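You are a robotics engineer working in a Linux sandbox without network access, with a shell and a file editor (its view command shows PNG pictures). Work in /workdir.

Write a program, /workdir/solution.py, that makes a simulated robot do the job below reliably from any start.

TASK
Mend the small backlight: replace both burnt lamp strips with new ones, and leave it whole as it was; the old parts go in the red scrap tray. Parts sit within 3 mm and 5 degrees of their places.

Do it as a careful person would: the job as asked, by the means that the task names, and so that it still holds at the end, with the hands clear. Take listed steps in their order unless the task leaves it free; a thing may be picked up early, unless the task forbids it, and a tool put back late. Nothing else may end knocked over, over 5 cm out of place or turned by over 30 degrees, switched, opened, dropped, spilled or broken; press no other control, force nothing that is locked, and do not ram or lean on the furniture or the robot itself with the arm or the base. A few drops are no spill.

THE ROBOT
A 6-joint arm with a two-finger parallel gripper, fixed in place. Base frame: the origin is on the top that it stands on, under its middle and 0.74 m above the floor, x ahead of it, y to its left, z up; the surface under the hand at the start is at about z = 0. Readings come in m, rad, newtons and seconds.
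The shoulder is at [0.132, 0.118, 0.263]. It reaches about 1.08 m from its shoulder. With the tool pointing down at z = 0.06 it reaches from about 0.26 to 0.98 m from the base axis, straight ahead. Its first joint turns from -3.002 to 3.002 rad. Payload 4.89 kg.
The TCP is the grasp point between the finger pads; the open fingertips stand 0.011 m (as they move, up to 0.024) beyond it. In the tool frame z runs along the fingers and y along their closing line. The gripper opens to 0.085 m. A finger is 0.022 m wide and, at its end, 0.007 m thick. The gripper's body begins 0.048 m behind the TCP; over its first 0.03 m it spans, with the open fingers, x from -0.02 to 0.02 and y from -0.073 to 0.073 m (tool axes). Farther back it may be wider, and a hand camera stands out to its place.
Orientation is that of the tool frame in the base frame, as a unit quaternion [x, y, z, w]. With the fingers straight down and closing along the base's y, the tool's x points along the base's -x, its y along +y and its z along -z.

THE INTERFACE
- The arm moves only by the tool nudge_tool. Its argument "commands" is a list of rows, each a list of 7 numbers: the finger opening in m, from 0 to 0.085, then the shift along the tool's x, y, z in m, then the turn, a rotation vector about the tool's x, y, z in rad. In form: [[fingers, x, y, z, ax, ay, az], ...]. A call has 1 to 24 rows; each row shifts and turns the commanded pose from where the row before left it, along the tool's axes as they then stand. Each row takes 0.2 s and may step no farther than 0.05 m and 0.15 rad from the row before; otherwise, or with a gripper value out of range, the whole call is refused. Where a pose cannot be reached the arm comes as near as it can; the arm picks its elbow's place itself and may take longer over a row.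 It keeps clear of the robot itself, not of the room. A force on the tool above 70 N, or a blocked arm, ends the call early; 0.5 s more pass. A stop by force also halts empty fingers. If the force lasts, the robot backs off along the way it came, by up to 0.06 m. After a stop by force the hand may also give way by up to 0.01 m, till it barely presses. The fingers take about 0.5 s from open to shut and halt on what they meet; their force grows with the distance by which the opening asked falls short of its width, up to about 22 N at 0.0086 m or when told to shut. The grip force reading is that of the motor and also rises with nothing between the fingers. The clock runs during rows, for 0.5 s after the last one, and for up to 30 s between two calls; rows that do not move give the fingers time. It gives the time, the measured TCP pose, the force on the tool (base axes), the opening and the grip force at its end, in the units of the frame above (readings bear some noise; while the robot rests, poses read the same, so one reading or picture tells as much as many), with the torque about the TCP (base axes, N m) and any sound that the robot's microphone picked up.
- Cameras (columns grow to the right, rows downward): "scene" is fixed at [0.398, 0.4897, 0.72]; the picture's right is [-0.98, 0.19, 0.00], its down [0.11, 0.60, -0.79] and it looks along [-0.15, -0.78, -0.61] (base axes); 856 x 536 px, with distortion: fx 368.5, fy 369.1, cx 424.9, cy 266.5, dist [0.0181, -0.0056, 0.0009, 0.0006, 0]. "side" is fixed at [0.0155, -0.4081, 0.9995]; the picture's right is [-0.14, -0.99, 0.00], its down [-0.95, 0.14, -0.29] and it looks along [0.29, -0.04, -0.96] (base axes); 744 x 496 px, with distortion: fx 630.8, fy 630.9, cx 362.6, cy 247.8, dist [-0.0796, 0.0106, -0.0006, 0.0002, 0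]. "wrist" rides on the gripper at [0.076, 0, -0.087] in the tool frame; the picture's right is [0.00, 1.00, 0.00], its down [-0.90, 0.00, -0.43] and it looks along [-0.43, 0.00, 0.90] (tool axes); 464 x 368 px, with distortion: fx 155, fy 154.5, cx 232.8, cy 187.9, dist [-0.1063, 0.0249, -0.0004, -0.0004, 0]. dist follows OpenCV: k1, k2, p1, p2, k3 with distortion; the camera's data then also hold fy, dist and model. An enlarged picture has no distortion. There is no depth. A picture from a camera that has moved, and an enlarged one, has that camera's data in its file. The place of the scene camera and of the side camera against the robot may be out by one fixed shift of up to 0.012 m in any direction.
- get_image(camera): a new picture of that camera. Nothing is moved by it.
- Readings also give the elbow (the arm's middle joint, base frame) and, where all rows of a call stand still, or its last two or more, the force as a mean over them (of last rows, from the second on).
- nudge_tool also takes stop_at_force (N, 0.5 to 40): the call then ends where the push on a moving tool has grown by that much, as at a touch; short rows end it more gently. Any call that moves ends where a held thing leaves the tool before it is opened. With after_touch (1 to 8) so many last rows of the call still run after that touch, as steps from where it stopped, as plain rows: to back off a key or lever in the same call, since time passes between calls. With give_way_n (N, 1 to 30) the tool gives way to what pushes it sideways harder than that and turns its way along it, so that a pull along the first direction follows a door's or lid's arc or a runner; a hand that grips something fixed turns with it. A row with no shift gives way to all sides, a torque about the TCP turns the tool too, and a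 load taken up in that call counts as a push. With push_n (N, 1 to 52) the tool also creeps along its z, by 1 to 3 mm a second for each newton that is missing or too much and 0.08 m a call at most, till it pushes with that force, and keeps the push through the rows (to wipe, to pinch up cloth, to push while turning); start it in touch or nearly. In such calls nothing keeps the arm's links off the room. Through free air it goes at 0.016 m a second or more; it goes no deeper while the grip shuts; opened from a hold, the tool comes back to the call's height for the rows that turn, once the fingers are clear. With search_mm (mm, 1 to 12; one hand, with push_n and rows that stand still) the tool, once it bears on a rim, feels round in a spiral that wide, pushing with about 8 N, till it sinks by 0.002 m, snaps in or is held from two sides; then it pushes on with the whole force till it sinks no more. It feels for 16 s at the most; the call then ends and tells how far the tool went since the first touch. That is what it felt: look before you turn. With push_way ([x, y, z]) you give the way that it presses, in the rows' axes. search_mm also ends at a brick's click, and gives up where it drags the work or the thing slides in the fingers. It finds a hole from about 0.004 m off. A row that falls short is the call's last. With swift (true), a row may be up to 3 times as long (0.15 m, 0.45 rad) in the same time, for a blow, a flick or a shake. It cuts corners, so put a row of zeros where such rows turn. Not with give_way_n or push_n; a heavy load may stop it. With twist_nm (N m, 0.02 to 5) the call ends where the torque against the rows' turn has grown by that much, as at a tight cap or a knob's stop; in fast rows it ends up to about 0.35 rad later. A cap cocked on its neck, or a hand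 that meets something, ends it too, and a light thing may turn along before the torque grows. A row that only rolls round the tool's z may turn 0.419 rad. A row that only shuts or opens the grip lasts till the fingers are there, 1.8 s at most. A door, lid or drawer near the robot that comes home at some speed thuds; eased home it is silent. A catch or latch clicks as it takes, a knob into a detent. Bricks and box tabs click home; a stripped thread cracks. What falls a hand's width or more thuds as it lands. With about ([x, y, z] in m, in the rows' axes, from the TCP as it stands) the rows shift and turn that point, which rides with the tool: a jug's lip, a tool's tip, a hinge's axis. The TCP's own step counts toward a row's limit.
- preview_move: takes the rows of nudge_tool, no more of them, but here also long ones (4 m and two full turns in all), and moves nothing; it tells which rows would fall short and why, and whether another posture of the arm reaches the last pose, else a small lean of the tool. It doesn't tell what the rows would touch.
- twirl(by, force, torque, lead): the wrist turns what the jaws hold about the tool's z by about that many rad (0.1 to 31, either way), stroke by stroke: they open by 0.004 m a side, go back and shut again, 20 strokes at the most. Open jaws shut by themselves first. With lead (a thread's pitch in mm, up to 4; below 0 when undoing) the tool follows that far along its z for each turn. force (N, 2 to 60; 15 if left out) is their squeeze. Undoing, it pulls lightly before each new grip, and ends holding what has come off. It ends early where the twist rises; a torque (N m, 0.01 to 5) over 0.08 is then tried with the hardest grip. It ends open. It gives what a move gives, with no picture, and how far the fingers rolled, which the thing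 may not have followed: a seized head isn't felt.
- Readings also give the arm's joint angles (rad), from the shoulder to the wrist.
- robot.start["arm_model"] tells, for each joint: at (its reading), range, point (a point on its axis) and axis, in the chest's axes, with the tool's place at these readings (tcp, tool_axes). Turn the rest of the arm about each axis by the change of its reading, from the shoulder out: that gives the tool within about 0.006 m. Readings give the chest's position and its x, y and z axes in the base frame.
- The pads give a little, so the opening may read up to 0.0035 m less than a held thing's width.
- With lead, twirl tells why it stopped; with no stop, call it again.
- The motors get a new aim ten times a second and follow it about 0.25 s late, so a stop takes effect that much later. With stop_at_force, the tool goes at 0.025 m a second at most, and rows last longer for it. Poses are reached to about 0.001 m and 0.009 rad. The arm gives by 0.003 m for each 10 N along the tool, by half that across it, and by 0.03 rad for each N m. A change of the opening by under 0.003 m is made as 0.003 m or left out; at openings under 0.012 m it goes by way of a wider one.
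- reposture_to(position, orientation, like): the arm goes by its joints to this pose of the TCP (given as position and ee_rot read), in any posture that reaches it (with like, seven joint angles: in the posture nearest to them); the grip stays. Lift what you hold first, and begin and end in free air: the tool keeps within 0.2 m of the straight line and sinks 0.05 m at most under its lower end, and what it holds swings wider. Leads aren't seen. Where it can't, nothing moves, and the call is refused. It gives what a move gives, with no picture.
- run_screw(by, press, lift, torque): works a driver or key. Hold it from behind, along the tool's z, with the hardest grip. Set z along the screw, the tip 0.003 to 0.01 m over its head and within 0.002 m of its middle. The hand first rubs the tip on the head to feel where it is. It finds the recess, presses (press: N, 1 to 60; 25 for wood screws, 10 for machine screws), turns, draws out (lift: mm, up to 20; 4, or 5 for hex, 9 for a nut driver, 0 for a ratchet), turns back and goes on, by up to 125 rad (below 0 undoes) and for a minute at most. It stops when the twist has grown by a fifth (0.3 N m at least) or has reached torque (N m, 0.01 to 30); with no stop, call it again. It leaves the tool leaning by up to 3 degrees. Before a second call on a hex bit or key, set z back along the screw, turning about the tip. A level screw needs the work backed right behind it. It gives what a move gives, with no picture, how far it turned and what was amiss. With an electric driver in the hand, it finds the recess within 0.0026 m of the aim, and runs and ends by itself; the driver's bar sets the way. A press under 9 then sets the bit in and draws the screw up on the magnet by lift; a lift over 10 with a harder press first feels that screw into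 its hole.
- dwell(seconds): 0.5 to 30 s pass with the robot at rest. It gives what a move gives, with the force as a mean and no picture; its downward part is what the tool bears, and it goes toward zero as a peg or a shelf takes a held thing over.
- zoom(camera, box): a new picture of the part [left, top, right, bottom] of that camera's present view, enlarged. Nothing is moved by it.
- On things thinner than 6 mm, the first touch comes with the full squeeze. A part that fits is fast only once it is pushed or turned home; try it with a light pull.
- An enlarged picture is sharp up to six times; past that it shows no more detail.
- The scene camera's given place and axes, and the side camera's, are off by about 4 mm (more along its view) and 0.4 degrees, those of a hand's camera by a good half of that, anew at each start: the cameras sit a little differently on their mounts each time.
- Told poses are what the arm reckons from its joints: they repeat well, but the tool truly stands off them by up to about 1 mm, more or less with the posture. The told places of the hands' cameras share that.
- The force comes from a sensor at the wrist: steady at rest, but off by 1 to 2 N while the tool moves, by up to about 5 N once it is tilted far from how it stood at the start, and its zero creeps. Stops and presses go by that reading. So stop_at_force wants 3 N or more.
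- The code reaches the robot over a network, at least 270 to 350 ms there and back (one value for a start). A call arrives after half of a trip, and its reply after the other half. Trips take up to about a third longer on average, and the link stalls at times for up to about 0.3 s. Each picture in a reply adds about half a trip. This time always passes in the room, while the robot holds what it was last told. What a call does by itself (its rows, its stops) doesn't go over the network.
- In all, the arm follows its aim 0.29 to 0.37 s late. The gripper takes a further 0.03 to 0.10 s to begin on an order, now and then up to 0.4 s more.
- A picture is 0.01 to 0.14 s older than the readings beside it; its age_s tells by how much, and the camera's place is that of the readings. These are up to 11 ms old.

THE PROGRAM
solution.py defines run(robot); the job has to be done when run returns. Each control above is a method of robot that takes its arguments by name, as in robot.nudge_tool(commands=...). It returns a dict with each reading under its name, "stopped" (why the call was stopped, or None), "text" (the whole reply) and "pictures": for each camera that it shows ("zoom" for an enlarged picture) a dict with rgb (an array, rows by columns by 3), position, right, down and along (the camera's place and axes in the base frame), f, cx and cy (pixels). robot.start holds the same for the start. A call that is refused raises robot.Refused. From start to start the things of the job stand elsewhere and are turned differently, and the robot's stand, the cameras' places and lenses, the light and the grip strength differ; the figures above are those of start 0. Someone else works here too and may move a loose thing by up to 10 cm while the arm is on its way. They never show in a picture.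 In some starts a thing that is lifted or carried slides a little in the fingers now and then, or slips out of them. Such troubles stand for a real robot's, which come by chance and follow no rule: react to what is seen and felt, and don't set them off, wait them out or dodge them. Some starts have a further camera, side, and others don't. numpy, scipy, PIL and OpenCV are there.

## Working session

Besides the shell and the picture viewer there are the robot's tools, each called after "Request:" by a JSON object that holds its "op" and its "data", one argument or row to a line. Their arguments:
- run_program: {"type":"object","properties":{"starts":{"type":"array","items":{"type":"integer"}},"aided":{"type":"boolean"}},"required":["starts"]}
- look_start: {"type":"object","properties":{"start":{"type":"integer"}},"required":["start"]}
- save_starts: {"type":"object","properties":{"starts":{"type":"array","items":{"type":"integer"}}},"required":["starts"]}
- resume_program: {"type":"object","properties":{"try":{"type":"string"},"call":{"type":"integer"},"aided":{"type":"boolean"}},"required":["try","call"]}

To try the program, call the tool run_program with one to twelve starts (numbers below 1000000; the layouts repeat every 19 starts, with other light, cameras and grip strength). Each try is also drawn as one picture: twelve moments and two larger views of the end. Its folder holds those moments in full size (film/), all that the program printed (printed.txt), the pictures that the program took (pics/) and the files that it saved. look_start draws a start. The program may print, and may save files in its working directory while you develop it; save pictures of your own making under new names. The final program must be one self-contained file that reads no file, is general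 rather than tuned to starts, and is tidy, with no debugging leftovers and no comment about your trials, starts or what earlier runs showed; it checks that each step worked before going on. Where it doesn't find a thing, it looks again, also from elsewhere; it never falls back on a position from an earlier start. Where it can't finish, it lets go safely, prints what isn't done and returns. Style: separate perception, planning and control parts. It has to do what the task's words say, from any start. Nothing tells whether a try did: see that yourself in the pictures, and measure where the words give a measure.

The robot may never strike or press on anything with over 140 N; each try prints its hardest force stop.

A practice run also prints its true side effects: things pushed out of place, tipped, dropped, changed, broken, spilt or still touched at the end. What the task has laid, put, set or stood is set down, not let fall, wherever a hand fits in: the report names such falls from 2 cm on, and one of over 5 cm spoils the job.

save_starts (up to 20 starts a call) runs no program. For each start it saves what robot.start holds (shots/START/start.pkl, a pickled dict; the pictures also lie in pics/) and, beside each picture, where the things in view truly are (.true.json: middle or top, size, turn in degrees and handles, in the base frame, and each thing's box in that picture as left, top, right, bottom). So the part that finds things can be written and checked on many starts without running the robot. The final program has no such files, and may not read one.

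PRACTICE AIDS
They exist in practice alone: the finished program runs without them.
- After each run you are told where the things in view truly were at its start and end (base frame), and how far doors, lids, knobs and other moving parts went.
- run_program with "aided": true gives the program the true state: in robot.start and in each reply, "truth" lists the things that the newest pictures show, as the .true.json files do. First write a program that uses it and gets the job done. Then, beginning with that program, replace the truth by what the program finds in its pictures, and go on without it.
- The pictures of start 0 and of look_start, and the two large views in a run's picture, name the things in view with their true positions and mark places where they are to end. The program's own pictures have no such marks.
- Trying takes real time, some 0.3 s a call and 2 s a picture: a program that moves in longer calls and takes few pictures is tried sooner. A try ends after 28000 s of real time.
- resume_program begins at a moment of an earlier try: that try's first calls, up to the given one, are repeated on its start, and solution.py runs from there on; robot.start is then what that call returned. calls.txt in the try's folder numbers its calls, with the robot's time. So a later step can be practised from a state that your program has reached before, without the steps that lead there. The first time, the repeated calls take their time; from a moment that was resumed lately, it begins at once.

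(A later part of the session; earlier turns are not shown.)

```bash
cd /workdir && cat src/d_plan.py
```

```text
# ======================================================================
# Planning
# ======================================================================

TRAVEL_HEIGHT = 57 * MM
TRAVEL_GAP = 11 * MM
PAD_GAP = 1.0 * MM
FREE_RADIUS = 0.38
LEANS = [np.zeros(3)] + [lean * DEG * heading(bearing * DEG) for lean in (15, 30, 45) for bearing in range(0, 360, 45)]
HAND_TURNS = np.array([pose(rotation=turn(lean)) @ frame_from(np.zeros(3), heading(yaw * DEG), -Z)
                       for lean in LEANS for yaw in range(0, 360, 15)])


class Thing:
    """A thing in the room; its place is given in the frame of whatever holds it.

    misses are the poses of the tool from which taking it has failed.
    """

    def __init__(self, kind, place, holder=None):
        self.kind, self.place, self.holder = kind, place, holder
        self.lost, self.misses = False, []

    @property
    def frame(self):
        return self.holder.frame @ self.place if self.holder else self.place

    @property
    def marks(self):
        return carry(self.frame, self.kind.shape.corners)

    def put(self, frame, holder=None):
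        self.holder, self.place = holder, inverse(holder.frame) @ frame if holder else frame


@dataclass(eq=False)
class Target:
    """Where a thing should go: places in a fixture's frame, and how it gets in there.

    depth is how far it goes in. slack is how much of that it may slide by itself, where the fingers cannot
    follow, and catch is how far short of home a light push may leave it.
    """
    fixture: Thing
    places: list
    costs: list = None
    depth: float = 0.0
    slack: float = 0.0
    catch: float = 0.0
    snaps: bool = False


def resting(shape, frame, floor_mm):
    """The frame raised or lowered till the shape stands on a floor."""
    return shifted(frame, Z * (floor_mm * MM - carry(frame, shape.corners)[:, 2].min()))


class Terrain:
    """The heights of everything on the table, as a map in the job board's frame."""
    LOW, HIGH, STEP = np.array([-0.9, -0.7]), np.array([0.7, 0.45]), 1.25 * MM

    def __init__(self, board):
        self.to_map = inverse(board)
        self.heights = np.zeros(np.ceil((self.HIGH - self.LOW) / self.STEP).astype(int), np.float32)

    def cells(self, points):
        cells = ((points[:, :2] - self.LOW) / self.STEP).round().astype(int)
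        return np.clip(cells, 0, np.array(self.heights.shape) - 1)

    def plus(self, solids):
        """A copy with further bodies on it, each made a cell wider all round."""
        grown = copy.copy(self)
        grown.heights = self.heights.copy()
        for solid in (solid.placed(self.to_map) for solid in solids):
            cells = self.cells(solid.corners)
            low, high = np.maximum(cells.min(axis=0) - 1, 0), np.minimum(cells.max(axis=0) + 2, self.heights.shape)
            spots = lattice(*[self.LOW[i] + np.arange(low[i], high[i]) * self.STEP for i in (0, 1)], [0])[:, :, 0]
            patch = grown.heights[low[0]:high[0], low[1]:high[1]]
            patch[:] = np.maximum(patch, ndimage.maximum_filter(solid.top(spots), 3))
        return grown

    def widened(self, by):
        """A copy with everything made wider all round, or narrower for a length below zero."""
        grown, size = copy.copy(self), 2 * round(abs(by) / self.STEP) + 1
        grown.heights = (ndimage.maximum_filter if by > 0 else ndimage.minimum_filter)(self.heights, size)
        return grown

    def clearance(self, points):
        """The least height of the points over what lies under them."""
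        local = carry(self.to_map, points)
        return (local[:, 2] - self.heights[tuple(self.cells(local).T)]).min()


class Scene:
    """What the robot knows of the job board and the things on it."""

    def __init__(self, board):
        self.pan, self.parts = Thing(PAN, board), []
        self.settle()

    def settle(self):
        """Lay the rest of the job board out round the backlight."""
        self.board = board = levelled(self.pan.frame)
        self.tray, self.block = Thing(TRAY, board @ TRAY_PLACE), Thing(BLOCK, board @ BLOCK_PLACE)
        furniture = [solid.placed(board) for solid in [JOB_BOARD] + RAILS + LEAFLET_AND_WALLS]
        self.ground = Terrain(board).plus(furniture + [ROBOT_STAND])
        self.floors = Terrain(board).plus([furniture[0], PAN.shape.solids[0].placed(board)]).widened(-5 * MM)

    def add(self, kind, place, holder=None):
        self.parts.append(Thing(kind, place, holder))
        return self.parts[-1]

    def terrain(self, without=None):
        things = [self.pan, self.tray, self.block] + [part for part in self.parts if part is not without]
        return self.ground.plus([solid for thing in things for solid in thing.kind.shape.placed(thing.frame)])

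    def could_lie(self, kind, frame):
        return self.floors.clearance(carry(frame, kind.shape.corners)) > -4 * MM

    def assembly(self, fixture):
        """A fixture's shape with all that is plugged into it."""
        held = [solid for part in self.parts if part.holder is fixture for solid in part.kind.shape.placed(part.place)]
        return Shape(fixture.kind.shape.solids + held)

    def socket(self, slot):
        return Target(self.pan, [STRIP_SEATS[slot]], depth=PIN_LENGTH, snaps=True)

    def peg_hole(self, slot):
        places = [PEG_SEATS[slot] @ twin for twin in PEG.twins]
        return Target(self.pan, places, depth=PIN_LENGTH, catch=PEG_CATCH, snaps=True)

    @staticmethod
    def peg_stand(fixture, holes, catch=0.0):
        places = [hole @ twin for hole in holes for twin in PEG.twins]
        return Target(fixture, places, depth=PIN_LENGTH, slack=4.5 * MM, catch=catch)

    def parking(self):
        return self.peg_stand(self.block, BLOCK_HOLES)

    def scrap(self):
        """Lanes in the tray, staggered so that one strip's connector leaves the fingers room at the next."""
        lanes = [(side * x, side * y, cost) for side in (1, -1)
                 for x, y, cost in ((18, 13, 0), (18, -13, 0.3), (23, 13, 0.6), (23, -13, 0.9), (10, 13, 1), (0, -13, 2))]
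        ways = list(itertools.product(lanes, (-90, 90), (0, -45, 45, -90, 90, 180)))
        places = [resting(BURNT_STRIP.shape, offset(x, y) @ spin(Z, yaw * DEG) @ spin(X, roll * DEG), TRAY_FLOOR)
                  for (x, y, _), yaw, roll in ways]
        return Target(self.tray, places, [cost + abs(roll) / 45 for (_, _, cost), _, roll in ways], slack=7 * MM)

    def in_tray(self, part):
        corners = np.abs(carry(inverse(self.tray.frame), part.marks))
        return bool(np.all(corners.max(axis=0) < np.array([55, 120, 40]) * MM))

    def bench(self, kind):
        """Places between the backlight's strips for laying a part down and taking it afresh.

        A strip's cost goes by how it ends up when let go at a roll: upright, aslant, on its side or on its head.
        """
        if kind is PEG:
            ways = [(offset(y=35) @ spin(Z, yaw * DEG) @ spin(Y, 90 * DEG), 0) for yaw in range(0, 360, 30)]
        else:
            rolls = {0: 0, 8: 0.7, 15: 1.5, 57: 10, 90: 20, 105: 21, 120: 23, 180: 40}
            ways = [(spin(Z, yaw * DEG) @ spin(X, side * roll * DEG), cost)
                    for yaw in (-90, 90) for roll, cost in rolls.items() for side in (1, -1)]
        floor = PAN_FLOOR if kind is PEG else PAN_FLOOR + 1
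        places = [(resting(kind.shape, offset(x) @ way, floor), cost) for x in (0, 100, -100) for way, cost in ways]
        return Target(self.pan, *map(list, zip(*places)))

    def stops(self, kind):
        """Where a part may be left for a while, the best first."""
        stands = [self.parking(), self.peg_stand(self.pan, PEG_SEATS, PEG_CATCH)] if kind is PEG else []
        return stands + [self.bench(kind)]


class Kinematics:
    """The arm's joints, for foreseeing its posture along a way."""

    def __init__(self, start):
        model = start["arm_model"]
        chest = pose(start["chest position"], np.array(start["chest axes"]).T)
        self.used = [i for i, axis in enumerate(model["axis"]) if any(axis)]
        self.rest = np.array(model["at"])[self.used]
        self.limits = np.array(model["range"])[self.used] + [0.04, -0.04]
        self.points = carry(chest, np.array(model["point"])[self.used])
        self.axes = unit(np.array(model["axis"])[self.used] @ chest[:3, :3].T)
        self.tool = chest @ pose(model["tcp"], Rotation.from_matrix(np.array(model["tool_axes"]).T).as_matrix())
        self.pivot = self.points[0] * [1, 1, 0]

    def forward(self, joints):
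        """The tool's pose, and a point and the direction of each joint's axis."""
        frame, points, axes = np.eye(4), [], []
        for point, axis, angle in zip(self.points, self.axes, joints - self.rest):
            points.append(carry(frame, point))
            axes.append(frame[:3, :3] @ axis)
            rotation = turn(axis * angle)
            frame = frame @ pose(point - rotation @ point, rotation)
        return frame @ self.tool, np.array(points), np.array(axes)

    def solve(self, goal, joints):
        """Joints near the given ones, within their limits, that put the tool at the goal; or None."""
        for _ in range(30):
            tool, points, axes = self.forward(joints)
            error = np.r_[goal[:3, 3] - tool[:3, 3], cv2.Rodrigues(goal[:3, :3] @ tool[:3, :3].T)[0].ravel()]
            if np.abs(error).max() < 3e-4:
                return joints if np.all((self.limits[:, 0] < joints) & (joints < self.limits[:, 1])) else None
            jacobian = np.vstack([np.cross(axes, tool[:3, 3] - points).T, axes.T])
            step = np.linalg.solve(jacobian.T @ jacobian + 1e-5 * np.eye(len(joints)), jacobian.T @ error)
            joints = joints + step * min(1.0, 0.4 / np.abs(step).max())
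        return None

    def has_reserve(self, joints):
        """Whether the elbow can still stretch, and the wrist roll either way."""
        return joints[2] > 0.5 and np.abs(joints[-1] - self.limits[-1]).min() > 0.06

    def underside(self, joints):
        """Points round the forearm and the wrist."""
        points = self.forward(joints)[1][2:]
        centres = np.linspace(points[:-1], points[1:], 4).reshape(-1, 1, 3)
        around = unit(lattice([-1, 0, 1], [-1, 0, 1], [-1, 0]).reshape(-1, 3))
        return (centres + 0.068 * around).reshape(-1, 3)


def straight(start, goal, step=0.025, turn_step=0.12):
    """Poses along a straight line, the start left out."""
    distance, angle = gap(start, goal)
    count = max(1, int(np.ceil(distance / step)), int(np.ceil(angle / turn_step)))
    change = departure(start, goal)
    return [nudged(start, change * t) for t in np.arange(1, count + 1) / count]


def sweep(start, goal, pivot, extra_turn, step=0.03, turn_step=0.125):
    """Poses on an arc round a pivot, or on a line without one; the hand may roll the long way round."""
    lean = swing(start[:3, 2], goal[:3, 2])
    rest = (turn(lean) @ start[:3, :3]).T @ goal[:3, :3]
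    roll = np.arctan2(rest[1, 0], rest[0, 0]) + extra_turn
    centre = start[:3, 3] if pivot is None else pivot
    ends = np.array([start[:3, 3], goal[:3, 3]]) - centre
    radius, bearing = np.hypot(ends[:, 0], ends[:, 1]), np.arctan2(ends[:, 1], ends[:, 0])
    round_by = 0.0 if pivot is None else wrapped(bearing[1] - bearing[0])
    length = np.linalg.norm([radius.max() * round_by, radius[1] - radius[0], ends[1, 2] - ends[0, 2]])
    count = max(1, int(np.ceil(length / step)), int(np.ceil(np.hypot(roll, np.linalg.norm(lean)) / turn_step)))
    return [pose(centre + heading(bearing[1] - (1 - t) * round_by) * np.interp(t, [0, 1], radius)
                 + Z * np.interp(t, [0, 1], ends[:, 2]),
                 turn(t * lean) @ start[:3, :3] @ turn(t * roll * Z))
            for t in np.arange(1, count + 1) / count]


def way_out(tool):
    """The most upright direction in which the pads slide off what is between them."""
    return unit(Z - tool[2, 1] * tool[:3, 1])


def hand_points(opening, load=None):
    """Points over the hand and what it holds, in the tool's frame."""
    points = [finger_shape(round(opening / MM)).skin, PALM.skin]
    return np.vstack(points + ([carry(load.place, load.kind.shape.skin)] if load else []))


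def lowest(points):
    """The middle of the lowest few among many points."""
    return points[points[:, 2] < points[:, 2].min() + 1.5 * MM].mean(axis=0)


def fingertip(tool):
    """Where the shut fingers meet something flat under them."""
    return lowest(carry(tool, finger_shape(0).corners))


def turn_angles(tools, reference):
    """The angle by which each of many poses is turned against one."""
    trace = np.einsum("...ij,ij->...", tools[..., :3, :3], reference[:3, :3])
    return np.arccos(np.clip((trace - 1) / 2, -1, 1))


class Choices:
    """Tool poses with their costs. What takes long to find out is asked only of poses that come out best so far.

    surcharge gives a pose's further cost and route the way to it, or None; both take its index and the pose.
    """

    def __init__(self, tools, costs, surcharge, route):
        self.tools, self.costs, self.surcharge, self.route = tools, costs, surcharge, route
        self.charged, self.ways = set(), {}

    def keeps_cost(self, index):
        extra = 0 if index in self.charged else self.surcharge(index, self.tools[index])
        self.charged.add(index)
        self.costs[index] += extra
        return extra == 0

    def has_way(self, index):
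        """A pose without a way to it is struck off, and with it those that are much the same to the arm."""
        tool = self.tools[index]
        if index not in self.ways:
            self.ways[index] = self.route(index, tool)
        if self.ways[index] is None:
            apart = self.tools[..., :3, 3] - tool[:3, 3]
            near = (np.linalg.norm(apart, axis=-1) < 15 * MM) & (np.abs(apart @ unit(tool[:3, 3])) < 4 * MM)
            self.costs[near & (turn_angles(self.tools, tool) < 10 * DEG)] = np.inf
        return self.ways[index] is not None

    def best(self):
        """The index of the best pose that can be reached; or None."""
        while np.isfinite(self.costs.min()) and len(self.ways) < 60:
            index = np.unravel_index(self.costs.argmin(), self.costs.shape)
            if self.keeps_cost(index) and self.has_way(index):
                return index
        return None


class Planner:
    """Chooses grips, places, viewpoints and ways; it asks the arm what it can reach but never moves it."""

    def __init__(self, scene, arm):
        self.scene, self.arm = scene, arm

    def strain(self, tools):
        """How awkward each of many tool poses is; inf for those out of the question."""
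        wrist = tools[..., :3, 3] - WRIST_LENGTH * tools[..., :3, 2] - self.arm.kinematics.pivot
        radius, lean = np.hypot(wrist[..., 0], wrist[..., 1]), np.arccos(np.clip(-tools[..., 2, 2], -1, 1))
        towards_leaflet = tools[..., :3, 0] @ self.scene.board[:3, 1]
        cost = (lean / (30 * DEG)) ** 2 + (np.maximum(0.34 - radius, 0) / 0.04) ** 2 + 0.3 * (1 + towards_leaflet)
        return np.where((lean < 67 * DEG) & (radius > 0.27), cost, np.inf)

    def grip_strain(self, tools):
        slant = np.abs(tools[..., 2, 1])
        return np.where(slant < 0.55, self.strain(tools) + (slant / 0.3) ** 2, np.inf)

    @staticmethod
    def shortfall(tool, body, terrain):
        """How much higher the tool would have to be for travelling."""
        points = carry(tool, body)
        return max(0.0, TRAVEL_GAP - terrain.clearance(points), TRAVEL_HEIGHT - points[:, 2].min())

    def hover(self, tool, body, terrain, direction=Z):
        """The pose from which the tool comes down to its work."""
        return shifted(tool, direction * max(self.shortfall(tool, body, terrain) / direction[2], 20 * MM))

    def radial(self, tool):
        return (tool[:3, 3] - self.arm.kinematics.pivot) * [1, 1, 0]

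    def outside(self, tool):
        """The pose moved away from the robot's base till the hand has room to turn."""
        radial = self.radial(tool)
        return shifted(tool, unit(radial) * max(FREE_RADIUS - np.linalg.norm(radial), 0))

    def way(self, goal, body, terrain, beyond=()):
        """The shortest clear way to a pose from which the arm can also go on to those beyond; or None."""
        start, ways = self.arm.frame, []
        first, last = (shifted(end, Z * self.shortfall(end, body, terrain)) for end in (start, goal))
        out, back = self.outside(first), self.outside(last)
        for extra_turn in (0, -2 * np.pi, 2 * np.pi):
            round_base = straight(first, out) + sweep(out, back, self.arm.kinematics.pivot, extra_turn) + straight(back, last)
            for middle in ([first] + sweep(first, last, None, extra_turn), [first] + round_base):
                lift = max(self.shortfall(tool, body[::3], terrain) for tool in middle)
                middle = [shifted(tool, Z * lift) for tool in middle]
                rise, fall = (straight(a, b) + [b] if gap(a, b)[0] > 4 * MM else [b]
                              for a, b in ((start, middle[0]), (middle[-1], goal)))
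                if lift < 0.25:
                    ways.append(rise + middle[1:] + fall)
        for way in sorted(ways, key=len):
            if self.arm_clear(way, beyond, terrain) and self.arm.can_follow(way, beyond):
                return way
        return None

    def arm_clear(self, way, beyond, terrain):
        joints, kinematics = self.arm.joints, self.arm.kinematics
        for count, tool in enumerate([*way, *beyond], 1):
            joints = kinematics.solve(tool, joints)
            if (joints is None or terrain.clearance(kinematics.underside(joints)) < 0
                    or count >= len(way) and not kinematics.has_reserve(joints)):
                return False
        return True

    def way_down(self, tool, body, terrain, direction=Z, margin=0.0):
        """The way to the hover pose over a work pose, if the arm gets there, deeper and a margin nearer its base."""
        hover, deeper = self.hover(tool, body, terrain, direction), shifted(tool, -4 * MM * direction)
        inward = -margin * unit(self.radial(tool))
        return self.way(hover, body, terrain, [deeper, shifted(deeper, inward), shifted(hover, inward)])

    @staticmethod
    def hand_room(tool, grip, terrain):
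        return min(terrain.clearance(carry(tool, hand_points(opening))) for opening in (grip.opening, grip.width))

    def grip_choices(self, tools, costs, kind, grips, terrain, least, margin):
        """Choices with a column for each grip; little room under the fingers or beside them adds to the cost."""
        wider = terrain.widened(2.5 * MM)

        def crowding(index, tool):
            room, room_beside = (self.hand_room(tool, grips[index[1]], ground) for ground in (terrain, wider))
            return max(PAD_GAP - room, 0) / (2 * MM) + 1.5 * (room_beside < min(room, 0) - MM) if room > least else np.inf

        def route(index, tool):
            grip = grips[index[1]]
            return self.way_down(tool, hand_points(grip.opening, Thing(kind, inverse(grip.tool))), terrain, margin=margin)

        return Choices(tools, costs + self.grip_strain(tools), crowding, route)

    def destinations(self, kind, target, grips, terrain, gap_needed, margin):
        """Choices of the tool's pose at a target, with a row for each of its places."""
        frames = target.fixture.frame @ np.array(target.places)
        free = [terrain.clearance(carry(frame, kind.shape.skin)) + target.depth > -1.5 * MM for frame in frames]
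        tools, costs = frames[:, None] @ np.array([grip.tool for grip in grips]), np.where(free, target.costs or 0, np.inf)
        return self.grip_choices(tools, costs[:, None], kind, grips, terrain, gap_needed - target.slack, margin)

    def transfer(self, thing, target, gap_needed, margin):
        """The grip and the tool's pose with which a thing is best taken for a target; or None."""
        kind, terrain = thing.kind, self.scene.terrain(without=thing)
        grips = [grip for grip in kind.grips if grip.firm or not target.snaps]
        takes = (thing.frame @ np.array(kind.twins))[:, None] @ np.array([grip.tool for grip in grips])
        costs = np.array([grip.cost for grip in grips]) + sum(2 * (turn_angles(takes, miss) < 20 * DEG) for miss in thing.misses)
        ends = [self.grip_choices(takes, costs, kind, grips, terrain, gap_needed, margin),
                self.destinations(kind, target, grips, terrain, gap_needed, margin)]
        while True:
            totals = sum(end.costs.min(axis=0) for end in ends)
            column = totals.argmin()
            if np.isinf(totals[column]):
                return None
            best = [(end, (end.costs[:, column].argmin(), column)) for end in ends]
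            if all(end.keeps_cost(index) for end, index in best) and all(end.has_way(index) for end, index in best):
                return grips[column], takes[best[0][1]]

    def turning_place(self, kind, bench, onward):
        """The bench narrowed down to one place from which a part can be taken to one of the onward targets."""
        for place in bench.places:
            stand_in = Thing(kind, place, bench.fixture)
            if any(self.transfer(stand_in, target, PAD_GAP, 15 * MM) for target in onward):
                return Target(bench.fixture, [place])
        return bench

    def placement(self, thing, grip, target, gap_needed, margin):
        """For a thing in the hand: its best place at a target and the way to over there; or None."""
        as_held = [replace(grip, tool=inverse(thing.place))]
        choices = self.destinations(thing.kind, target, as_held, self.scene.terrain(without=thing), gap_needed, margin)
        choices.costs += 0.25 * turn_angles(choices.tools, self.arm.frame)
        index = choices.best()
        return index and (target.places[index[0]], choices.ways[index])

    def drag(self, part):
        """To drag a part by its top onto more open ground: the way to over it, the touching pose and the step; or None."""
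        terrain, body = self.scene.terrain(without=part), hand_points(0)
        skin = carry(part.frame, part.kind.shape.skin)
        tools = np.array([shifted(tool, -lowest(-skin) - fingertip(tool)) for tool in HAND_TURNS])

        def room(points, step):
            return terrain.clearance(np.vstack([points + share * step for share in (0, 0.3, 0.6, 1)]))

        def roughness(step):
            around = np.vstack([ring(lowest(skin) + step, radius * MM) for radius in (14, 19, 24)])
            return sum(abs(terrain.clearance(point[None])) for point in around)

        steps = [step for length in (12, 24, 36) for step in ring(np.zeros(3), length * MM)
                 if room(skin, step) > min(terrain.clearance(skin), 0) - 2 * MM]
        for step in sorted(steps, key=roughness)[:4]:
            choices = Choices(tools, self.strain(tools), lambda _, tool: 0 if room(carry(tool, body), step) > 0 else np.inf,
                              lambda _, tool: self.way_down(tool, body, terrain))
            index = choices.best()
            if index:
                return choices.ways[index], tools[index], step
        return None

    def viewpoint(self, marks, eye, mount, facing=None):
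        """The way to a pose that has the hand's camera at the eye and the marks in sight; or None."""
        tools = np.array([shifted(tool, eye - carry(tool, mount[:3, 3])) for tool in HAND_TURNS])
        rays = (marks - eye) @ tools[:, :3, :3]
        ahead = np.arctan2(-rays[..., 0], rays[..., 2])
        aside = np.arctan2(np.abs(rays[..., 1]), np.hypot(rays[..., 0], rays[..., 2]))
        hidden = ((ahead < -21 * DEG) | (ahead > 30 * DEG) | (aside > 48 * DEG)).mean(axis=1)
        turning = 0.3 * turn_angles(tools, self.arm.frame) if facing is None else 3 * turn_angles(tools, facing) ** 2
        terrain, body = self.scene.terrain(), hand_points(FULLY_OPEN)
        choices = Choices(tools, np.where(hidden < 0.6, self.strain(tools) + 8 * hidden + turning, np.inf),
                          lambda _, tool: np.inf if self.shortfall(tool, body, terrain) else 0,
                          lambda _, tool: self.way(tool, body, terrain))
        index = choices.best()
        return index and choices.ways[index]
```

```bash
cd /workdir && cat src/f_job.py src/c_see.py
```

```text
# ======================================================================
# The job
# ======================================================================

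TRIES = 10


class Job:
    """The repair from the first look to the last."""

    def __init__(self, robot):
        self.robot, self.arm = robot, Arm(robot)
        self.camera = Camera(robot, self.arm)
        self.scene = self.planner = self.lookout = self.handler = None
        self.to_do = ["find the backlight"]

    def adopt(self, board):
        self.scene = Scene(levelled(board))
        self.planner = Planner(self.scene, self.arm)
        self.lookout = Lookout(self.camera, self.planner)
        self.handler = Handler(self.lookout)

    def board_guesses(self):
        """Yields likely poses of the job board: from the first pictures, then with the arm elsewhere."""
        arm, pictures = self.arm, self.robot.start["pictures"]
        if arm.frame[2, 3] < HIGH_UP:
            arm.move_to(shifted(arm.frame, Z * (HIGH_UP - arm.frame[2, 3])))
        for bearing in (-60, -20, 20, None):
            matches = [match_looks(BOARD_LOOKS, View(picture), np.array([0.25, 0]), 0.7, np.arange(0, 360, 4) * DEG, 8 * MM)
                       for picture in pictures.values()]
            yield from (frame for score, frame in sorted(matches, key=lambda match: -match[0]) if score > 0.55)
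            if bearing is not None:
                outward = heading(bearing * DEG)
                goal = frame_from(arm.kinematics.pivot + 0.38 * outward + 0.45 * Z, -outward, -Z)
                arm.move(sweep(arm.frame, goal, arm.kinematics.pivot, 0))
                pictures = {name: self.robot.get_image(camera=name)["pictures"][name] for name in pictures}

    def survey(self):
        """Find the backlight and tell its burnt strips from the good ones; returns the strips and pegs."""
        for guess in self.board_guesses():
            try:
                self.adopt(guess)
                score, board, view = self.lookout.overview(BOARD_LOOKS, guess, 0.05, 6)
                if score < 0.6:
                    continue
                self.adopt(board)
                scorches = [scorch(board @ seat, view) for seat in STRIP_SEATS]
                kinds = [BURNT_STRIP if rank >= 2 else NEW_STRIP for rank in np.argsort(np.argsort(scorches))]
                strips = [self.scene.add(kind, seat, self.scene.pan) for kind, seat in zip(kinds, STRIP_SEATS)]
                pegs = [self.scene.add(PEG, seat, self.scene.pan) for seat in PEG_SEATS]
                if np.diff(sorted(scorches))[1] > 0.2 and self.lookout.calibrate() > 0.65:
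                    self.scene.settle()
                    return strips, pegs
            except Trouble:
                continue
        raise Trouble("the backlight with its two burnt strips cannot be found")

    def find_spares(self):
        spares, centre = [], (self.scene.board @ SPARES_PLACE)[:3, 3]
        for frame in self.lookout.search(NEW_STRIP, centre):
            spares.append(self.scene.add(NEW_STRIP, frame))
            if len(spares) == 2:
                return spares
        raise Trouble("two new strips cannot be found")

    def find_lost_things(self):
        for fixture in (self.scene.pan, self.scene.tray, self.scene.block):
            if fixture.lost:
                self.lookout.find_fixture(fixture)
        for part in self.scene.parts:
            if part.lost:
                self.lookout.find_part(part)

    def next_move(self, parts, target):
        """One of the parts, where to take it next, and how; or None. A part that lies badly goes by way of a stop."""
        stops = [target] + self.scene.stops(parts[0].kind)
        toppled_peg = parts[0].kind is PEG and parts[0].holder is None
        gaps = (-PAD_GAP / 2 if toppled_peg else PAD_GAP, -PAD_GAP)
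        for gap_needed, stop, part in itertools.product(gaps, stops, parts):
            plan = first_of(self.planner.transfer(part, stop, gap_needed, margin) for margin in (15 * MM, 2 * MM))
            if plan and part.kind is PEG and stop is stops[-1]:
                stop = self.planner.turning_place(PEG, stop, stops[:-1])
            if plan:
                return part, stop, plan
        return None

    def bring(self, parts, target):
        """Get one of the parts to a target, whatever moves or slips meanwhile; returns that part."""
        trouble = Trouble("a part lies too awkwardly")
        for _ in range(TRIES):
            self.find_lost_things()
            if target.fixture is self.scene.tray and self.scene.in_tray(parts[0]):
                return parts[0]
            try:
                move = self.next_move(parts, target)
                if move is None:
                    self.handler.drag(parts[0])
                    continue
                part, stop, plan = move
                self.handler.take(part, *plan)
                self.handler.leave(stop)
                if stop is target:
                    return part
                parts = [part]
            except Trouble as latest:
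                trouble = latest
                self.handler.get_clear()
        raise trouble

    def keep_scrapped(self, strip):
        """Look at a scrapped strip once more, and put it back if it is no longer in the tray."""
        for _ in range(3):
            if self.lookout.revisit(strip) and self.scene.in_tray(strip):
                return
            self.bring([strip], self.scene.scrap())
        raise Trouble("a burnt strip is not seen in the tray")

    def mend(self):
        strips, pegs = self.survey()
        scene, slots = self.scene, [slot for slot, strip in enumerate(strips) if strip.kind is BURNT_STRIP]
        self.to_do = [f"{step} of strip {slot + 1}" for slot in slots for step in
                      ("take out the peg", "scrap the burnt one", "plug in the new one", "put back the peg")]
        self.to_do.append("make sure that the burnt strips have stayed in the tray")
        spares = self.find_spares()
        for slot in slots:
            for parts, target in (([pegs[slot]], scene.parking()), ([strips[slot]], scene.scrap()),
                                  (spares, scene.socket(slot)), ([pegs[slot]], scene.peg_hole(slot))):
                parts.remove(self.bring(parts, target))
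                self.to_do.pop(0)
        for slot in slots:
            self.keep_scrapped(strips[slot])
        self.to_do.pop(0)

    def withdraw(self):
        if self.handler:
            self.handler.get_clear()
        self.arm.opening = FULLY_OPEN
        self.arm.move_to(shifted(self.arm.frame, Z * max(0.2 - self.arm.frame[2, 3], 0)))


def run(robot):
    job = Job(robot)
    for stage in (job.mend, job.withdraw):
        try:
            stage()
        except (Trouble, robot.Refused) as trouble:
            print(f"Stopped: {trouble}.")
    print("Not done: " + "; ".join(job.to_do) + "." if job.to_do else "The backlight is mended.")


# ======================================================================
# Perception
# ======================================================================

COLOURS = {
    "white": lambda r, g, b: np.minimum(np.minimum(r, g), b),
    "dark": lambda r, g, b: -g,
    "black": lambda r, g, b: -(r + g) / 2,
    "yellow": lambda r, g, b: np.minimum(r, g) - b,
    "blue": lambda r, g, b: b - (3 * r + g) / 4,
    "red": lambda r, g, b: r - (g + b) / 2,
    "green": lambda r, g, b: g - (3 * r + b) / 4,
    "shade": lambda r, g, b: (g + b) / 2,
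}
EDGE_TRUST = 0.15
FINE_REACHES = (2, 1.5, 1, 0.7, 0.7)
HOPS = [side * step for step in np.diag([3 * MM, 3 * MM, 3 * MM, 12 * DEG, 0, 0])[:4] for side in (1, -1)]


def levels(rgb):
    """Red, green and blue on a scale that the light's strength only shifts."""
    return np.moveaxis(np.log(np.asarray(rgb, np.float32) + 30), -1, 0)


class View:
    """One picture and the camera that took it; a hand's camera also knows what blocks its sight."""

    def __init__(self, picture):
        self.levels = levels(cv2.GaussianBlur(np.asarray(picture["rgb"], np.float32), (0, 0), 0.7))
        axes = np.column_stack([picture["right"], picture["down"], picture["along"]])
        self.frame = pose(picture["position"], Rotation.from_matrix(axes).as_matrix())
        self.focal = np.array([picture["f"], picture.get("fy", picture["f"])])
        self.centre = np.array([picture["cx"], picture["cy"]])
        self.lens = np.asarray(picture.get("dist", np.zeros(5)))
        self.size = np.array(self.levels.shape[:0:-1])
        self.told, self.blinds, self.maps = self.frame, None, {}

    def project(self, points):
        """Pixels of points in the base frame; far outside for those out of sight."""
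        local = carry(inverse(self.frame), points)
        flat = local[..., :2] / np.maximum(local[..., 2:], 1e-3)
        square = np.minimum((flat ** 2).sum(axis=-1, keepdims=True), 4.0)
        return flat * (1 + self.lens[0] * square + self.lens[1] * square ** 2) * self.focal + self.centre

    def at_height(self, point, height):
        """Where the line of sight through a point meets another height."""
        eye = self.frame[:3, 3]
        return eye + (point - eye) * (height - eye[2]) / (point[2] - eye[2])

    def sees(self, points, border=3):
        """Which points lie in the picture, clear of the robot's stand and of the hand, which also mirrors things."""
        pixels = self.project(points)
        seen = np.all((pixels > border) & (pixels < self.size - 1 - border), axis=-1)
        seen[seen] = ROBOT_STAND.crossing(self.frame[:3, 3], points[seen]) > 1
        if self.blinds:
            seen[seen] = np.isinf(self.blinds.crossings(self.frame[:3, 3], points[seen]).min(axis=0))
        return seen

    def sample(self, colour, points):
        """How strongly the picture has a colour at points of the base frame."""
        if colour not in self.maps:
            self.maps[colour] = COLOURS[colour](*self.levels)
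        pixels = self.project(points)
        return ndimage.map_coordinates(self.maps[colour], [pixels[..., 1], pixels[..., 0]], order=1, mode="nearest")


class Overhead:
    """A view redrawn as seen from straight above a square on a level plane."""

    def __init__(self, view, centre, reach, step):
        self.view, self.centre, self.step = view, centre, step
        self.count = int(reach / step)
        steps = np.arange(-self.count, self.count + 1) * step
        self.points = centre + lattice(steps, steps, [0])[:, :, 0]
        self.seen = view.sees(self.points)

    def layer(self, colour):
        return self.view.sample(colour, self.points)

    def turned(self, image, angle):
        """The image with its first axis along the given heading."""
        matrix = cv2.getRotationMatrix2D((self.count, self.count), -angle / DEG, 1)
        return cv2.warpAffine(image.astype(np.float32), matrix, image.shape[:2])

    def frame_at(self, cell, angle):
        """The pose of a cell in an image that was turned by the angle."""
        return pose(self.centre) @ spin(Z, angle) @ pose(np.r_[np.asarray(cell) - self.count, 0] * self.step)


def match_looks(looks, view, centre, reach, angles, step):
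    """Score and pose of the best match for a fixture's rough looks within reach of a point."""
    colours, weights = ("dark", "red", "yellow"), np.float32([1, 1.5, 1.5])
    low, high = looks[0][0].corners.min(axis=0), looks[0][0].corners.max(axis=0)
    spots = lattice(*[np.arange(low[i], high[i], step) for i in (0, 1)], [0])[:, :, 0]
    rgb = np.zeros(spots.shape)
    for solid, shade in looks:
        rgb[solid.top(spots) > 0] = shade
    pattern = cv2.GaussianBlur(np.dstack([COLOURS[c](*levels(rgb)) for c in colours]) * weights, (0, 0), 0.9)
    above = Overhead(view, np.r_[centre[:2], 18 * MM], reach + np.linalg.norm(high - low) / 2, step)
    if not above.seen.any():
        return 0.0, None
    image = np.dstack([above.layer(c) for c in colours]) * weights
    image = cv2.GaussianBlur((image - image[above.seen].mean(axis=0)) * above.seen[..., None], (0, 0), 0.7)
    image += np.random.default_rng(0).normal(0, 0.03, image.shape)
    best = (0.0, None)
    for angle in angles:
        scores = cv2.matchTemplate(above.turned(image, angle), pattern, cv2.TM_CCOEFF_NORMED)
        cell = np.unravel_index(scores.argmax(), scores.shape)
        if best[0] < scores[cell] < 1:
            best = (scores[cell], above.frame_at(cell, angle) @ pose([-low[0], -low[1], -18 * MM]))
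    return best


@dataclass
class Edges:
    """Where a picture shows a shape's outline, against where it was expected."""
    points: np.ndarray
    normals: np.ndarray
    lengths: np.ndarray
    owner: np.ndarray
    offsets: np.ndarray
    strength: np.ndarray
    pixel: np.ndarray

    def weights(self, reach):
        noise = np.hypot(0.5 * self.pixel, 0.1 * MM)
        return (np.clip(self.strength / 0.08 - 0.4, 0, 1) * self.lengths / (4 * MM) / noise ** 2
                / (1 + (self.offsets / np.maximum(0.3 * reach, noise)) ** 2) ** 2)

    def matched(self):
        return (self.strength > 0.04) & (np.abs(self.offsets) < np.maximum(1.4 * self.pixel, 0.6 * MM))


def find_edges(shape, frame, view, reach):
    """Search across the expected outline for the step in colour that belongs to it.

    A white thing that stands on edge gets little light, and may also look darker than what is behind it.
    """
    eye = carry(inverse(frame), view.frame[:3, 3])
    points, normals, lengths, owner, colours = shape.outline(eye, lambda local: view.sees(carry(frame, local)))
    pixel = carry(inverse(view.frame) @ frame, points)[:, 2] / view.focal[0]
    stride = np.maximum(0.6 * pixel, reach / 12)
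    steps = np.arange(-14, 15)
    lines = carry(frame, points[:, None] + (stride[:, None] * steps)[..., None] * normals[:, None])
    values = np.zeros(lines.shape[:2])
    for colour in set(colours):
        values[colours == colour] = view.sample(colour, lines[colours == colour])
    drop = (values[:, :-4] + values[:, 1:-3] - values[:, 3:-1] - values[:, 4:]) / 2
    drop[colours == "shade"] = np.abs(drop[colours == "shade"]) * (reach < 2.5 * MM)
    in_shadow = (colours == "white") & (abs(frame[2, 2]) < 0.7)
    drop[in_shadow] = np.maximum(drop[in_shadow], -0.7 * drop[in_shadow])
    spread = np.maximum(0.6 * reach, 1.5 * pixel) / stride
    peak = np.zeros(drop.shape, bool)
    peak[:, 1:-1] = (drop[:, 1:-1] >= drop[:, :-2]) & (drop[:, 1:-1] > drop[:, 2:])
    merit = np.where(peak, np.sqrt(np.maximum(drop, 0)), 0) * np.exp(-0.5 * (steps[2:-2] / spread[:, None]) ** 2)
    rows, best = np.arange(len(points)), np.clip(merit.argmax(axis=1), 1, drop.shape[1] - 2)
    before, top, after = (drop[rows, best + i] for i in (-1, 0, 1))
    fraction = np.clip(0.5 * (after - before) / np.maximum(2 * top - before - after, 1e-6), -0.5, 0.5)
    return Edges(points, normals, lengths, owner, (steps[2:-2][best] + fraction) * stride,
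                 np.where(merit[rows, best] > 0.005, top, 0), pixel)


def levers(points, normals):
    """How a small shift and turn of a frame moves its points along their normals."""
    return np.hstack([normals, np.cross(points, normals)])


def doubt(shifts, turns, axes=np.eye(3)):
    """The weight of a guess that may be out by these shifts (mm) and turns (degrees) along the axes."""
    both = np.kron(np.eye(2), axes[:3, :3])
    return both @ np.diag(1 / np.square(np.r_[np.multiply(shifts, MM), np.multiply(turns, DEG)])) @ both.T


def fit_shape(shape, guess, views, prior, reaches, start=None):
    """The pose near a guess at which a shape's outline meets the pictures' edges.

    reaches are the search widths of the rounds, in mm.
    """
    frame = guess if start is None else start
    for reach in np.array(reaches) * MM:
        normal, right = prior.copy(), -prior @ departure(guess, frame)
        for view in views:
            edges = find_edges(shape, frame, view, reach)
            rows = levers(edges.points, edges.normals)
            weighted = rows.T * edges.weights(reach) * EDGE_TRUST
            normal += weighted @ rows
            right += weighted @ edges.offsets
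        frame = nudged(frame, np.linalg.solve(normal, right))
    return frame


def likeness(shape, frame, views):
    """From 0 to 1: how much of the outline the pictures bear out, small marks counting as much as long edges."""
    whole, matched = np.zeros((2, len(shape.solids)))
    for edges in (find_edges(shape, frame, view, 0.7 * MM) for view in views):
        np.add.at(whole, edges.owner, edges.lengths)
        np.add.at(matched, edges.owner, edges.lengths * edges.matched())
    weights = np.sqrt(np.minimum(whole, 30 * MM * len(views)))
    return weights @ (matched / np.maximum(whole, 1e-9)) / (weights.sum() + np.sqrt(0.2 * MM))


def best_fit(shape, guesses, views, prior, reaches=(7, 5, 3, 2), possible=lambda frame: True):
    """Likeness and pose of the guess that fits best; a middling fit is tried again from a little way off."""
    def ranked(starts, reaches):
        fits = [(fit_shape(shape, guess, views, prior, reaches, start), guess) for start, guess in starts]
        rated = [(possible(frame) * likeness(shape, frame, views), frame, guess) for frame, guess in fits]
        return sorted(rated, key=lambda fit: -fit[0])

    rough = ranked(zip(guesses, guesses), reaches)
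    score, frame, guess = ranked([fit[1:] for fit in rough[:6]], FINE_REACHES)[0]
    while 0.2 < score < 0.8:
        best = ranked([(nudged(frame, hop), guess) for hop in HOPS], FINE_REACHES)[0]
        if best[0] < score + 0.02:
            break
        score, frame, guess = best
    return score, frame


def calibrate(shape, guess, views):
    """The backlight's pose, and how far the hand's camera sits from its told place.

    Each view is first fitted by itself, so that none of them can hold the others at a wrong place.
    """
    frame, slip = guess, np.zeros(6)
    prior = linalg.block_diag(doubt((50, 50, 0.4), (0.1, 0.1, 5)), doubt((3, 3, 3), (0.3, 0.3, 0.3)))
    alone = doubt((8, 8, 4), (0.5, 0.5, 1))
    fits = [fit_shape(shape, guess, [view], alone, (9, 7, 7, 5, 4, 3, 2, 1.5, 1)) for view in views]
    for reach in np.array([1, 2, 1.5, 1, 0.7, 0.7]) * MM:
        normal, right = prior.copy(), -prior @ np.r_[departure(guess, frame), slip]
        for view, fit in zip(views, fits):
            edges, seen = find_edges(shape, fit, view, reach), inverse(view.frame) @ fit
            rows = np.hstack([levers(edges.points, edges.normals),
                              -levers(carry(seen, edges.points), edges.normals @ seen[:3, :3].T)])
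            weighted = rows.T * edges.weights(reach) * EDGE_TRUST / 5
            normal += weighted @ rows
            right += weighted @ (edges.offsets + rows[:, :6] @ departure(frame, fit))
        change = np.linalg.solve(normal, right)
        frame, slip = nudged(frame, change[:6]), slip + change[6:]
        fits = [frame] * len(views)
        for view in views:
            view.frame = nudged(view.told, slip)
    return frame, slip


def scorch(seat, view):
    """How much browner and darker than the backlight's floor the strip in a seat looks."""
    connector = carry(seat, lattice([-5, 0, 5], [-4, 0, 4], [12]).reshape(-1, 3) * MM)
    floor = carry(seat, lattice([-40, 40], [-35, -25, 25, 35], [-9]).reshape(-1, 3) * MM)
    return np.median(view.sample("white", floor)) - np.median(view.sample("white", connector))


def bar_spots(above, cue):
    """Poses of strip-like bars in an overhead image, the clearest first; a strip on edge shows as a thin line."""
    layer, length = above.layer(cue), round(186 * MM / above.step)
    angles, scores = np.arange(0, 180, 2) * DEG, []
    for angle in angles:
        image = ndimage.uniform_filter(above.turned(layer, angle), (3, 1))
        ridge = np.zeros(image.shape, np.float32)
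        for core, beside, gain in ((1, 2, 2), (3, 4, 1), (7, 7, 1)):
            flanks = np.maximum(np.roll(image, beside, axis=1), np.roll(image, -beside, axis=1))
            ridge = np.maximum(ridge, gain * (ndimage.uniform_filter(image, (1, core)) - flanks))
        ridge = np.sqrt(ridge) * (above.turned(ndimage.minimum_filter(above.seen, 5), angle) > 0.9)
        scores.append(ndimage.uniform_filter(ridge, (length, 3), mode="constant"))
    spots = []
    for angle, score in zip(angles, scores):
        peaks = (score == ndimage.maximum_filter(score, (41, 9))) & (score > 0.2)
        spots += [(score[tuple(cell)], above.frame_at(cell, angle)) for cell in np.argwhere(peaks)]
    kept = []
    for _, spot in sorted(spots, key=lambda pair: -pair[0]):
        if not any(same_bar(spot, other) for other in kept):
            kept.append(spot)
    return kept


def same_bar(first, second):
    along, across, _ = carry(inverse(second), first[:3, 3])
    return abs(along) < 0.1 and abs(across) < 0.012 and abs(first[:3, 0] @ second[:3, 0]) > np.cos(14 * DEG)


def blob_spots(above, cue):
    """Poses of peg-sized patches of a colour in an overhead image, the nearest first."""
    layer = above.layer(cue)
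    labels, count = ndimage.label((layer > np.median(layer[above.seen]) + 0.3) & above.seen)
    patches = [above.points[labels == index + 1] for index in range(count)]
    middles = [patch.mean(axis=0) for patch in patches if 50 < len(patch) * (above.step / MM) ** 2 < 900]
    return [pose(middle) for middle in sorted(middles, key=lambda middle: np.linalg.norm(middle - above.centre))]


def sightings(kind, view, centre, reach):
    """Where a picture may show things of a kind, taken to lie at the centre's height."""
    above = Overhead(view, centre, reach, 2 * MM)
    if not above.seen.any():
        return []
    return (blob_spots if kind is PEG else bar_spots)(above, kind.cue)


def spot_of(kind, frame):
    """Where a part at a pose would be sighted."""
    return frame_from(carry(frame, (0, 0, 7 * MM if kind is PEG else 0)), heading(yaw_of(frame)), Z)


def attitudes(kind, view, spot):
    """The ways that a thing might lie or stand where a picture shows it."""
    if kind is PEG:
        ways = [np.eye(4)] + [spin(Z, yaw * DEG) @ spin(Y, tilt * DEG) for yaw in range(0, 360, 30) for tilt in (45, 90)]
        ways = [way @ offset(z=-7) for way in ways]
    else:
        ways = [spin(Z, flip) @ offset(along) @ spin(X, roll) for flip in (0, np.pi) for along in (-6, 0, 6)
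                for roll in np.arange(0, 360, 45) * DEG]
    return [pose(view.at_height(spot[:3, 3], height * MM), spot[:3, :3]) @ way
            for height in (10, 21, 33) for way in ways]
```

```bash
cd /workdir && cat dev/shim.py dev/inject.py tmp/tr.sh tmp/sl.sh; ls runs | tail -20
```

```text
# ---------------- development shim ----------------
import pickle, time as _time, traceback as _tb
np.set_printoptions(precision=1, suppress=True, linewidth=220)
_out = open('log.txt', 'w', buffering=1); _S = dict(clock=0, n=0, views=0, fits=[], job=None, truth=[], prev=0, t0=_time.time())
def _log(*a): print(f"{_S['clock']:6.1f} #{_S['n']:<3d}", *a, file=_out)
def _fr(F):
    j = _S['job']; B = inverse(j.scene.board) @ F if j and j.scene else F
    return f"[{B[0,3]*1e3:.1f} {B[1,3]*1e3:.1f} {B[2,3]*1e3:.1f} | yaw {yaw_of(B)/DEG:.1f} pitch {-np.arcsin(B[2,0])/DEG:.1f} roll {np.arctan2(B[2,1],B[2,2])/DEG:.1f}]"
class _Robot:
    def __init__(s, r): s.r = r; s.start = r.start; s.Refused = r.Refused
    def __getattr__(s, name):
        def call(**kw):
            _S['n'] += 1
            try: r = getattr(s.r, name)(**kw)
            except s.r.Refused as e: _log('REFUSED', name, str(e)[:200]); raise
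            _S['clock'] = r.get('clock', _S['clock'])
            if r.get('truth'): _S['truth'] = r['truth']
            if name == 'preview_move':
                if 'every row is in reach' not in r['text']: _log('  preview:', r['text'][:160].replace('\n', ' '))
            elif name == 'nudge_tool':
                T = pose(r['position'], Rotation.from_quat(r['ee_rot']).as_matrix())
                ex = [k[:40] for k in r if 'reach' in k]
                _log(f"  mv{len(kw['commands'])} g{kw['commands'][0][0]*1e3:.0f} f{kw.get('stop_at_force','-')}", _fr(T @ spin(X, np.pi)), 'F', np.array(r.get('mean force', r['contact_force'])), f"w{r['width']*1e3:.1f}/{r.get('gripper_force',0):.0f}", r.get('heard', ''), (r['stopped'] or '')[:70], *ex)
            return r
        return call
_vi = View.__init__
def _view_init(s, p):
    _vi(s, p); s.pic = dict(p); s.pic['rgb'] = cv2.imencode('.png', p['rgb'])[1]; s.pic = {k: v for k, v in s.pic.items()}
View.__init__ = _view_init
def _solids(sh): return None if sh is None else [(s.corners, s.colour, s.spacing) for s in sh.solids]
def _record(tag, shape, guesses, views, prior, score, frame, reaches=None):
    k = len(_S['fits']); _S['fits'].append(tag)
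    name = next((x.name for x in (NEW_STRIP, BURNT_STRIP, PEG) if x.shape is shape), f'fixture{len(shape.solids)}')
    pickle.dump(dict(name=name, shape=_solids(shape), guesses=guesses, prior=prior, score=score, frame=frame, reaches=reaches,
                     views=[(v.pic, v.frame, _solids(v.blinds)) for v in views], truth=_S['truth']), open(f'fit{k:03d}.pkl', 'wb'))
    d = departure(guesses[0], frame); t = ''
    c = carry(frame, (0, 0, 7 * MM if name == 'peg' else 2 * MM))
    near = [np.array(x['centre']) - c for x in _S['truth'] if 'centre' in x and x['name'].split()[-1] == name.split()[-1]]
    if near: t = f"truth-est {min(near, key=np.linalg.norm)*1e3}"
    _log(f' fit{k:03d} {tag} {name} n{len(guesses)} like {score:.2f}', _fr(frame), 'moved', d[:3] * 1e3, d[3:] / DEG, t)
_bf = best_fit
def best_fit(shape, guesses, views, prior, *a, **k):
    score, frame = _bf(shape, guesses, views, prior, *a, **k); _record('', shape, guesses, views, prior, score, frame, a); return score, frame
_cal = calibrate
def calibrate(shape, guess, views):
    frame, slip = _cal(shape, guess, views); _log('slip', slip[:3] * 1e3, slip[3:] * 1e3, 'pan', frame[:3, 3] * 1e3, yaw_of(frame) / DEG)
    _record('cal', shape, [guess], views, None, likeness(shape, frame, views), frame); return frame, slip
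def _trace(owner, name, show=lambda a, r: ''):
    f = getattr(owner, name) if owner else globals()[name]
    def g(*a, **k):
        t = _time.process_time()
        try: r = f(*a, **k)
        except Trouble as e: _log(f'{name} TROUBLE', e); raise
        _log(name, show(a, r), f'cpu{_time.process_time()-t:.1f}'); return r
    setattr(owner, name, g) if owner else globals().__setitem__(name, g)
_trace(None, 'match_looks', lambda a, r: (round(float(r[0]), 2), None if r[1] is None else (r[1][:2, 3] * 1e3, round(yaw_of(r[1]) / DEG))))
_trace(None, 'sightings', lambda a, r: [_fr(x).split(' pitch')[0] for x in r[:6]])
_trace(Planner, 'transfer', lambda a, r: (a[1].kind.name, a[2].fixture.kind.name, len(a[2].places), r and (round(r[0].cost, 2), r[0].width, _fr(r[1] @ spin(X, np.pi)))))
_trace(Planner, 'placement', lambda a, r: r and _fr(a[3].fixture.frame @ r[0]))
_trace(Planner, 'drag', lambda a, r: r and (_fr(r[1] @ spin(X, np.pi)), r[2] * 1e3)); _trace(Handler, 'drag'); _trace(Arm, 'feel_for_hole'); _trace(Handler, 'take'); _trace(Handler, 'leave'); _trace(Handler, 'lower', lambda a, r: (r, _fr(a[2] @ spin(X, np.pi)))); _trace(Handler, 'get_clear'); _trace(Handler, 'press_home')
_trace(Lookout, 'find_part'); _trace(Lookout, 'find_fixture'); _trace(Lookout, 'look_from')
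_trace(Job, 'bring', lambda a, r: f'DONE {r.kind.name} -> {a[2].fixture.kind.name} real {_time.time()-_S["t0"]:.0f}')
_sc = scorch
def scorch(seat, view):
    r = _sc(seat, view); _log(f'scorch {r:.2f}'); return r
_ji = Job.__init__
def _job_init(s, robot): _ji(s, robot); _S['job'] = s
Job.__init__ = _job_init
_run = run
def run(robot):
    try: _run(_Robot(robot))
    except Exception: _log(_tb.format_exc()); print('CRASH', _tb.format_exc()[-600:])
    _log('END real', round(_time.time() - _S['t0']))


# ---------------- development fault injection ----------------
import zlib as _z
_I = dict(takes=0, done=0, fired=set(), rng=None)
_lu = Handler.line_up
def _line_up(s, target):
    if _I['rng'] is None: _I['rng'] = np.random.default_rng(_z.crc32(_S['job'].robot.start['pictures']['scene']['rgb'].tobytes()))
    step = 9 - len(_S['job'].to_do); rng = _I['rng']
    if step in DROP_STEPS and step not in _I['fired']:
        _I['fired'].add(step)
        plan = s.planner.placement(s.part, s.grip, target, 0, 0)
        if plan:
            way = plan[1]; n = max(1, int(len(way) * rng.uniform(0.05, 0.95))); s.arm.move(way[:n])
            _log('INJECT drop', s.part.kind.name, _fr(s.part.frame)); s.arm.set_fingers(s.grip.opening); s.arm.set_fingers(0)
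            raise Trouble('injected slip')
    if step in SHIFT_STEPS and step not in _I['fired']:
        _I['fired'].add(step); f = target.fixture
        f.put(shifted(f.frame, 0.07 * heading(rng.uniform(0, 6.28))) @ spin(Z, rng.uniform(-.3, .3))); _log('INJECT shift', f.kind.name, _fr(f.frame))
    return _lu(s, target)
Handler.line_up = _line_up
_ct = Arm.creep_to
def _creep(s, goal, force):
    step = 9 - len(_S['job'].to_do)
    if step in WEAK_STEPS and force in (PLUG_FORCE, GUIDE_FORCE):
        _log('INJECT weak push'); return _ct(s, goal, 3) if force == GUIDE_FORCE else None
    return _ct(s, goal, force)
Arm.creep_to = _creep
DROP_STEPS, SHIFT_STEPS, WEAK_STEPS = (1, 3, 4, 6), (), ()
# terse story of a run
grep "INJECT\|drag\|TROUBLE\|bring DONE\|transfer.*0\.0[0-9]\|find_\|press_home\|feel_for\|lower (.*False\|REFUSED\|Traceback" runs/$1/log.txt | awk -v a=${2:-0} -v b=${3:-99999} '{n=substr($2,2)+0} n>=a&&n<=b' | sed 's/np.float64//; s/0000000000[0-9]*//; s/  */ /g; s/yaw //; s/pitch //; s/roll //; s/ cpu.*//; s/^ *[0-9.]* //; s/TROUBLE/!!/; s/the arm did not arrive (stopped in //; s/on the tool changed.*//' | cut -c1-130
# slice of a log: run from-call to-call
awk -v a=$2 -v b=$3 '{n=substr($2,2)+0; if(n>=a&&n<=b) print}' runs/$1/log.txt | sed 's/  */ /g; s/pitch //; s/roll //; s/yaw //; s/truth-est/t/; s/np.float64//; s/ cpu[0-9.]*//' | cut -c1-${W:-170}
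021_start301
021_start306
021_start311
021_start316
021_start320
021_start327
022_start301
022_start306
022_start311
022_start316
022_start320
022_start327
023_start342
023_start343
023_start345
023_start347
023_start350
023_start352
023_start355
023_start356
```

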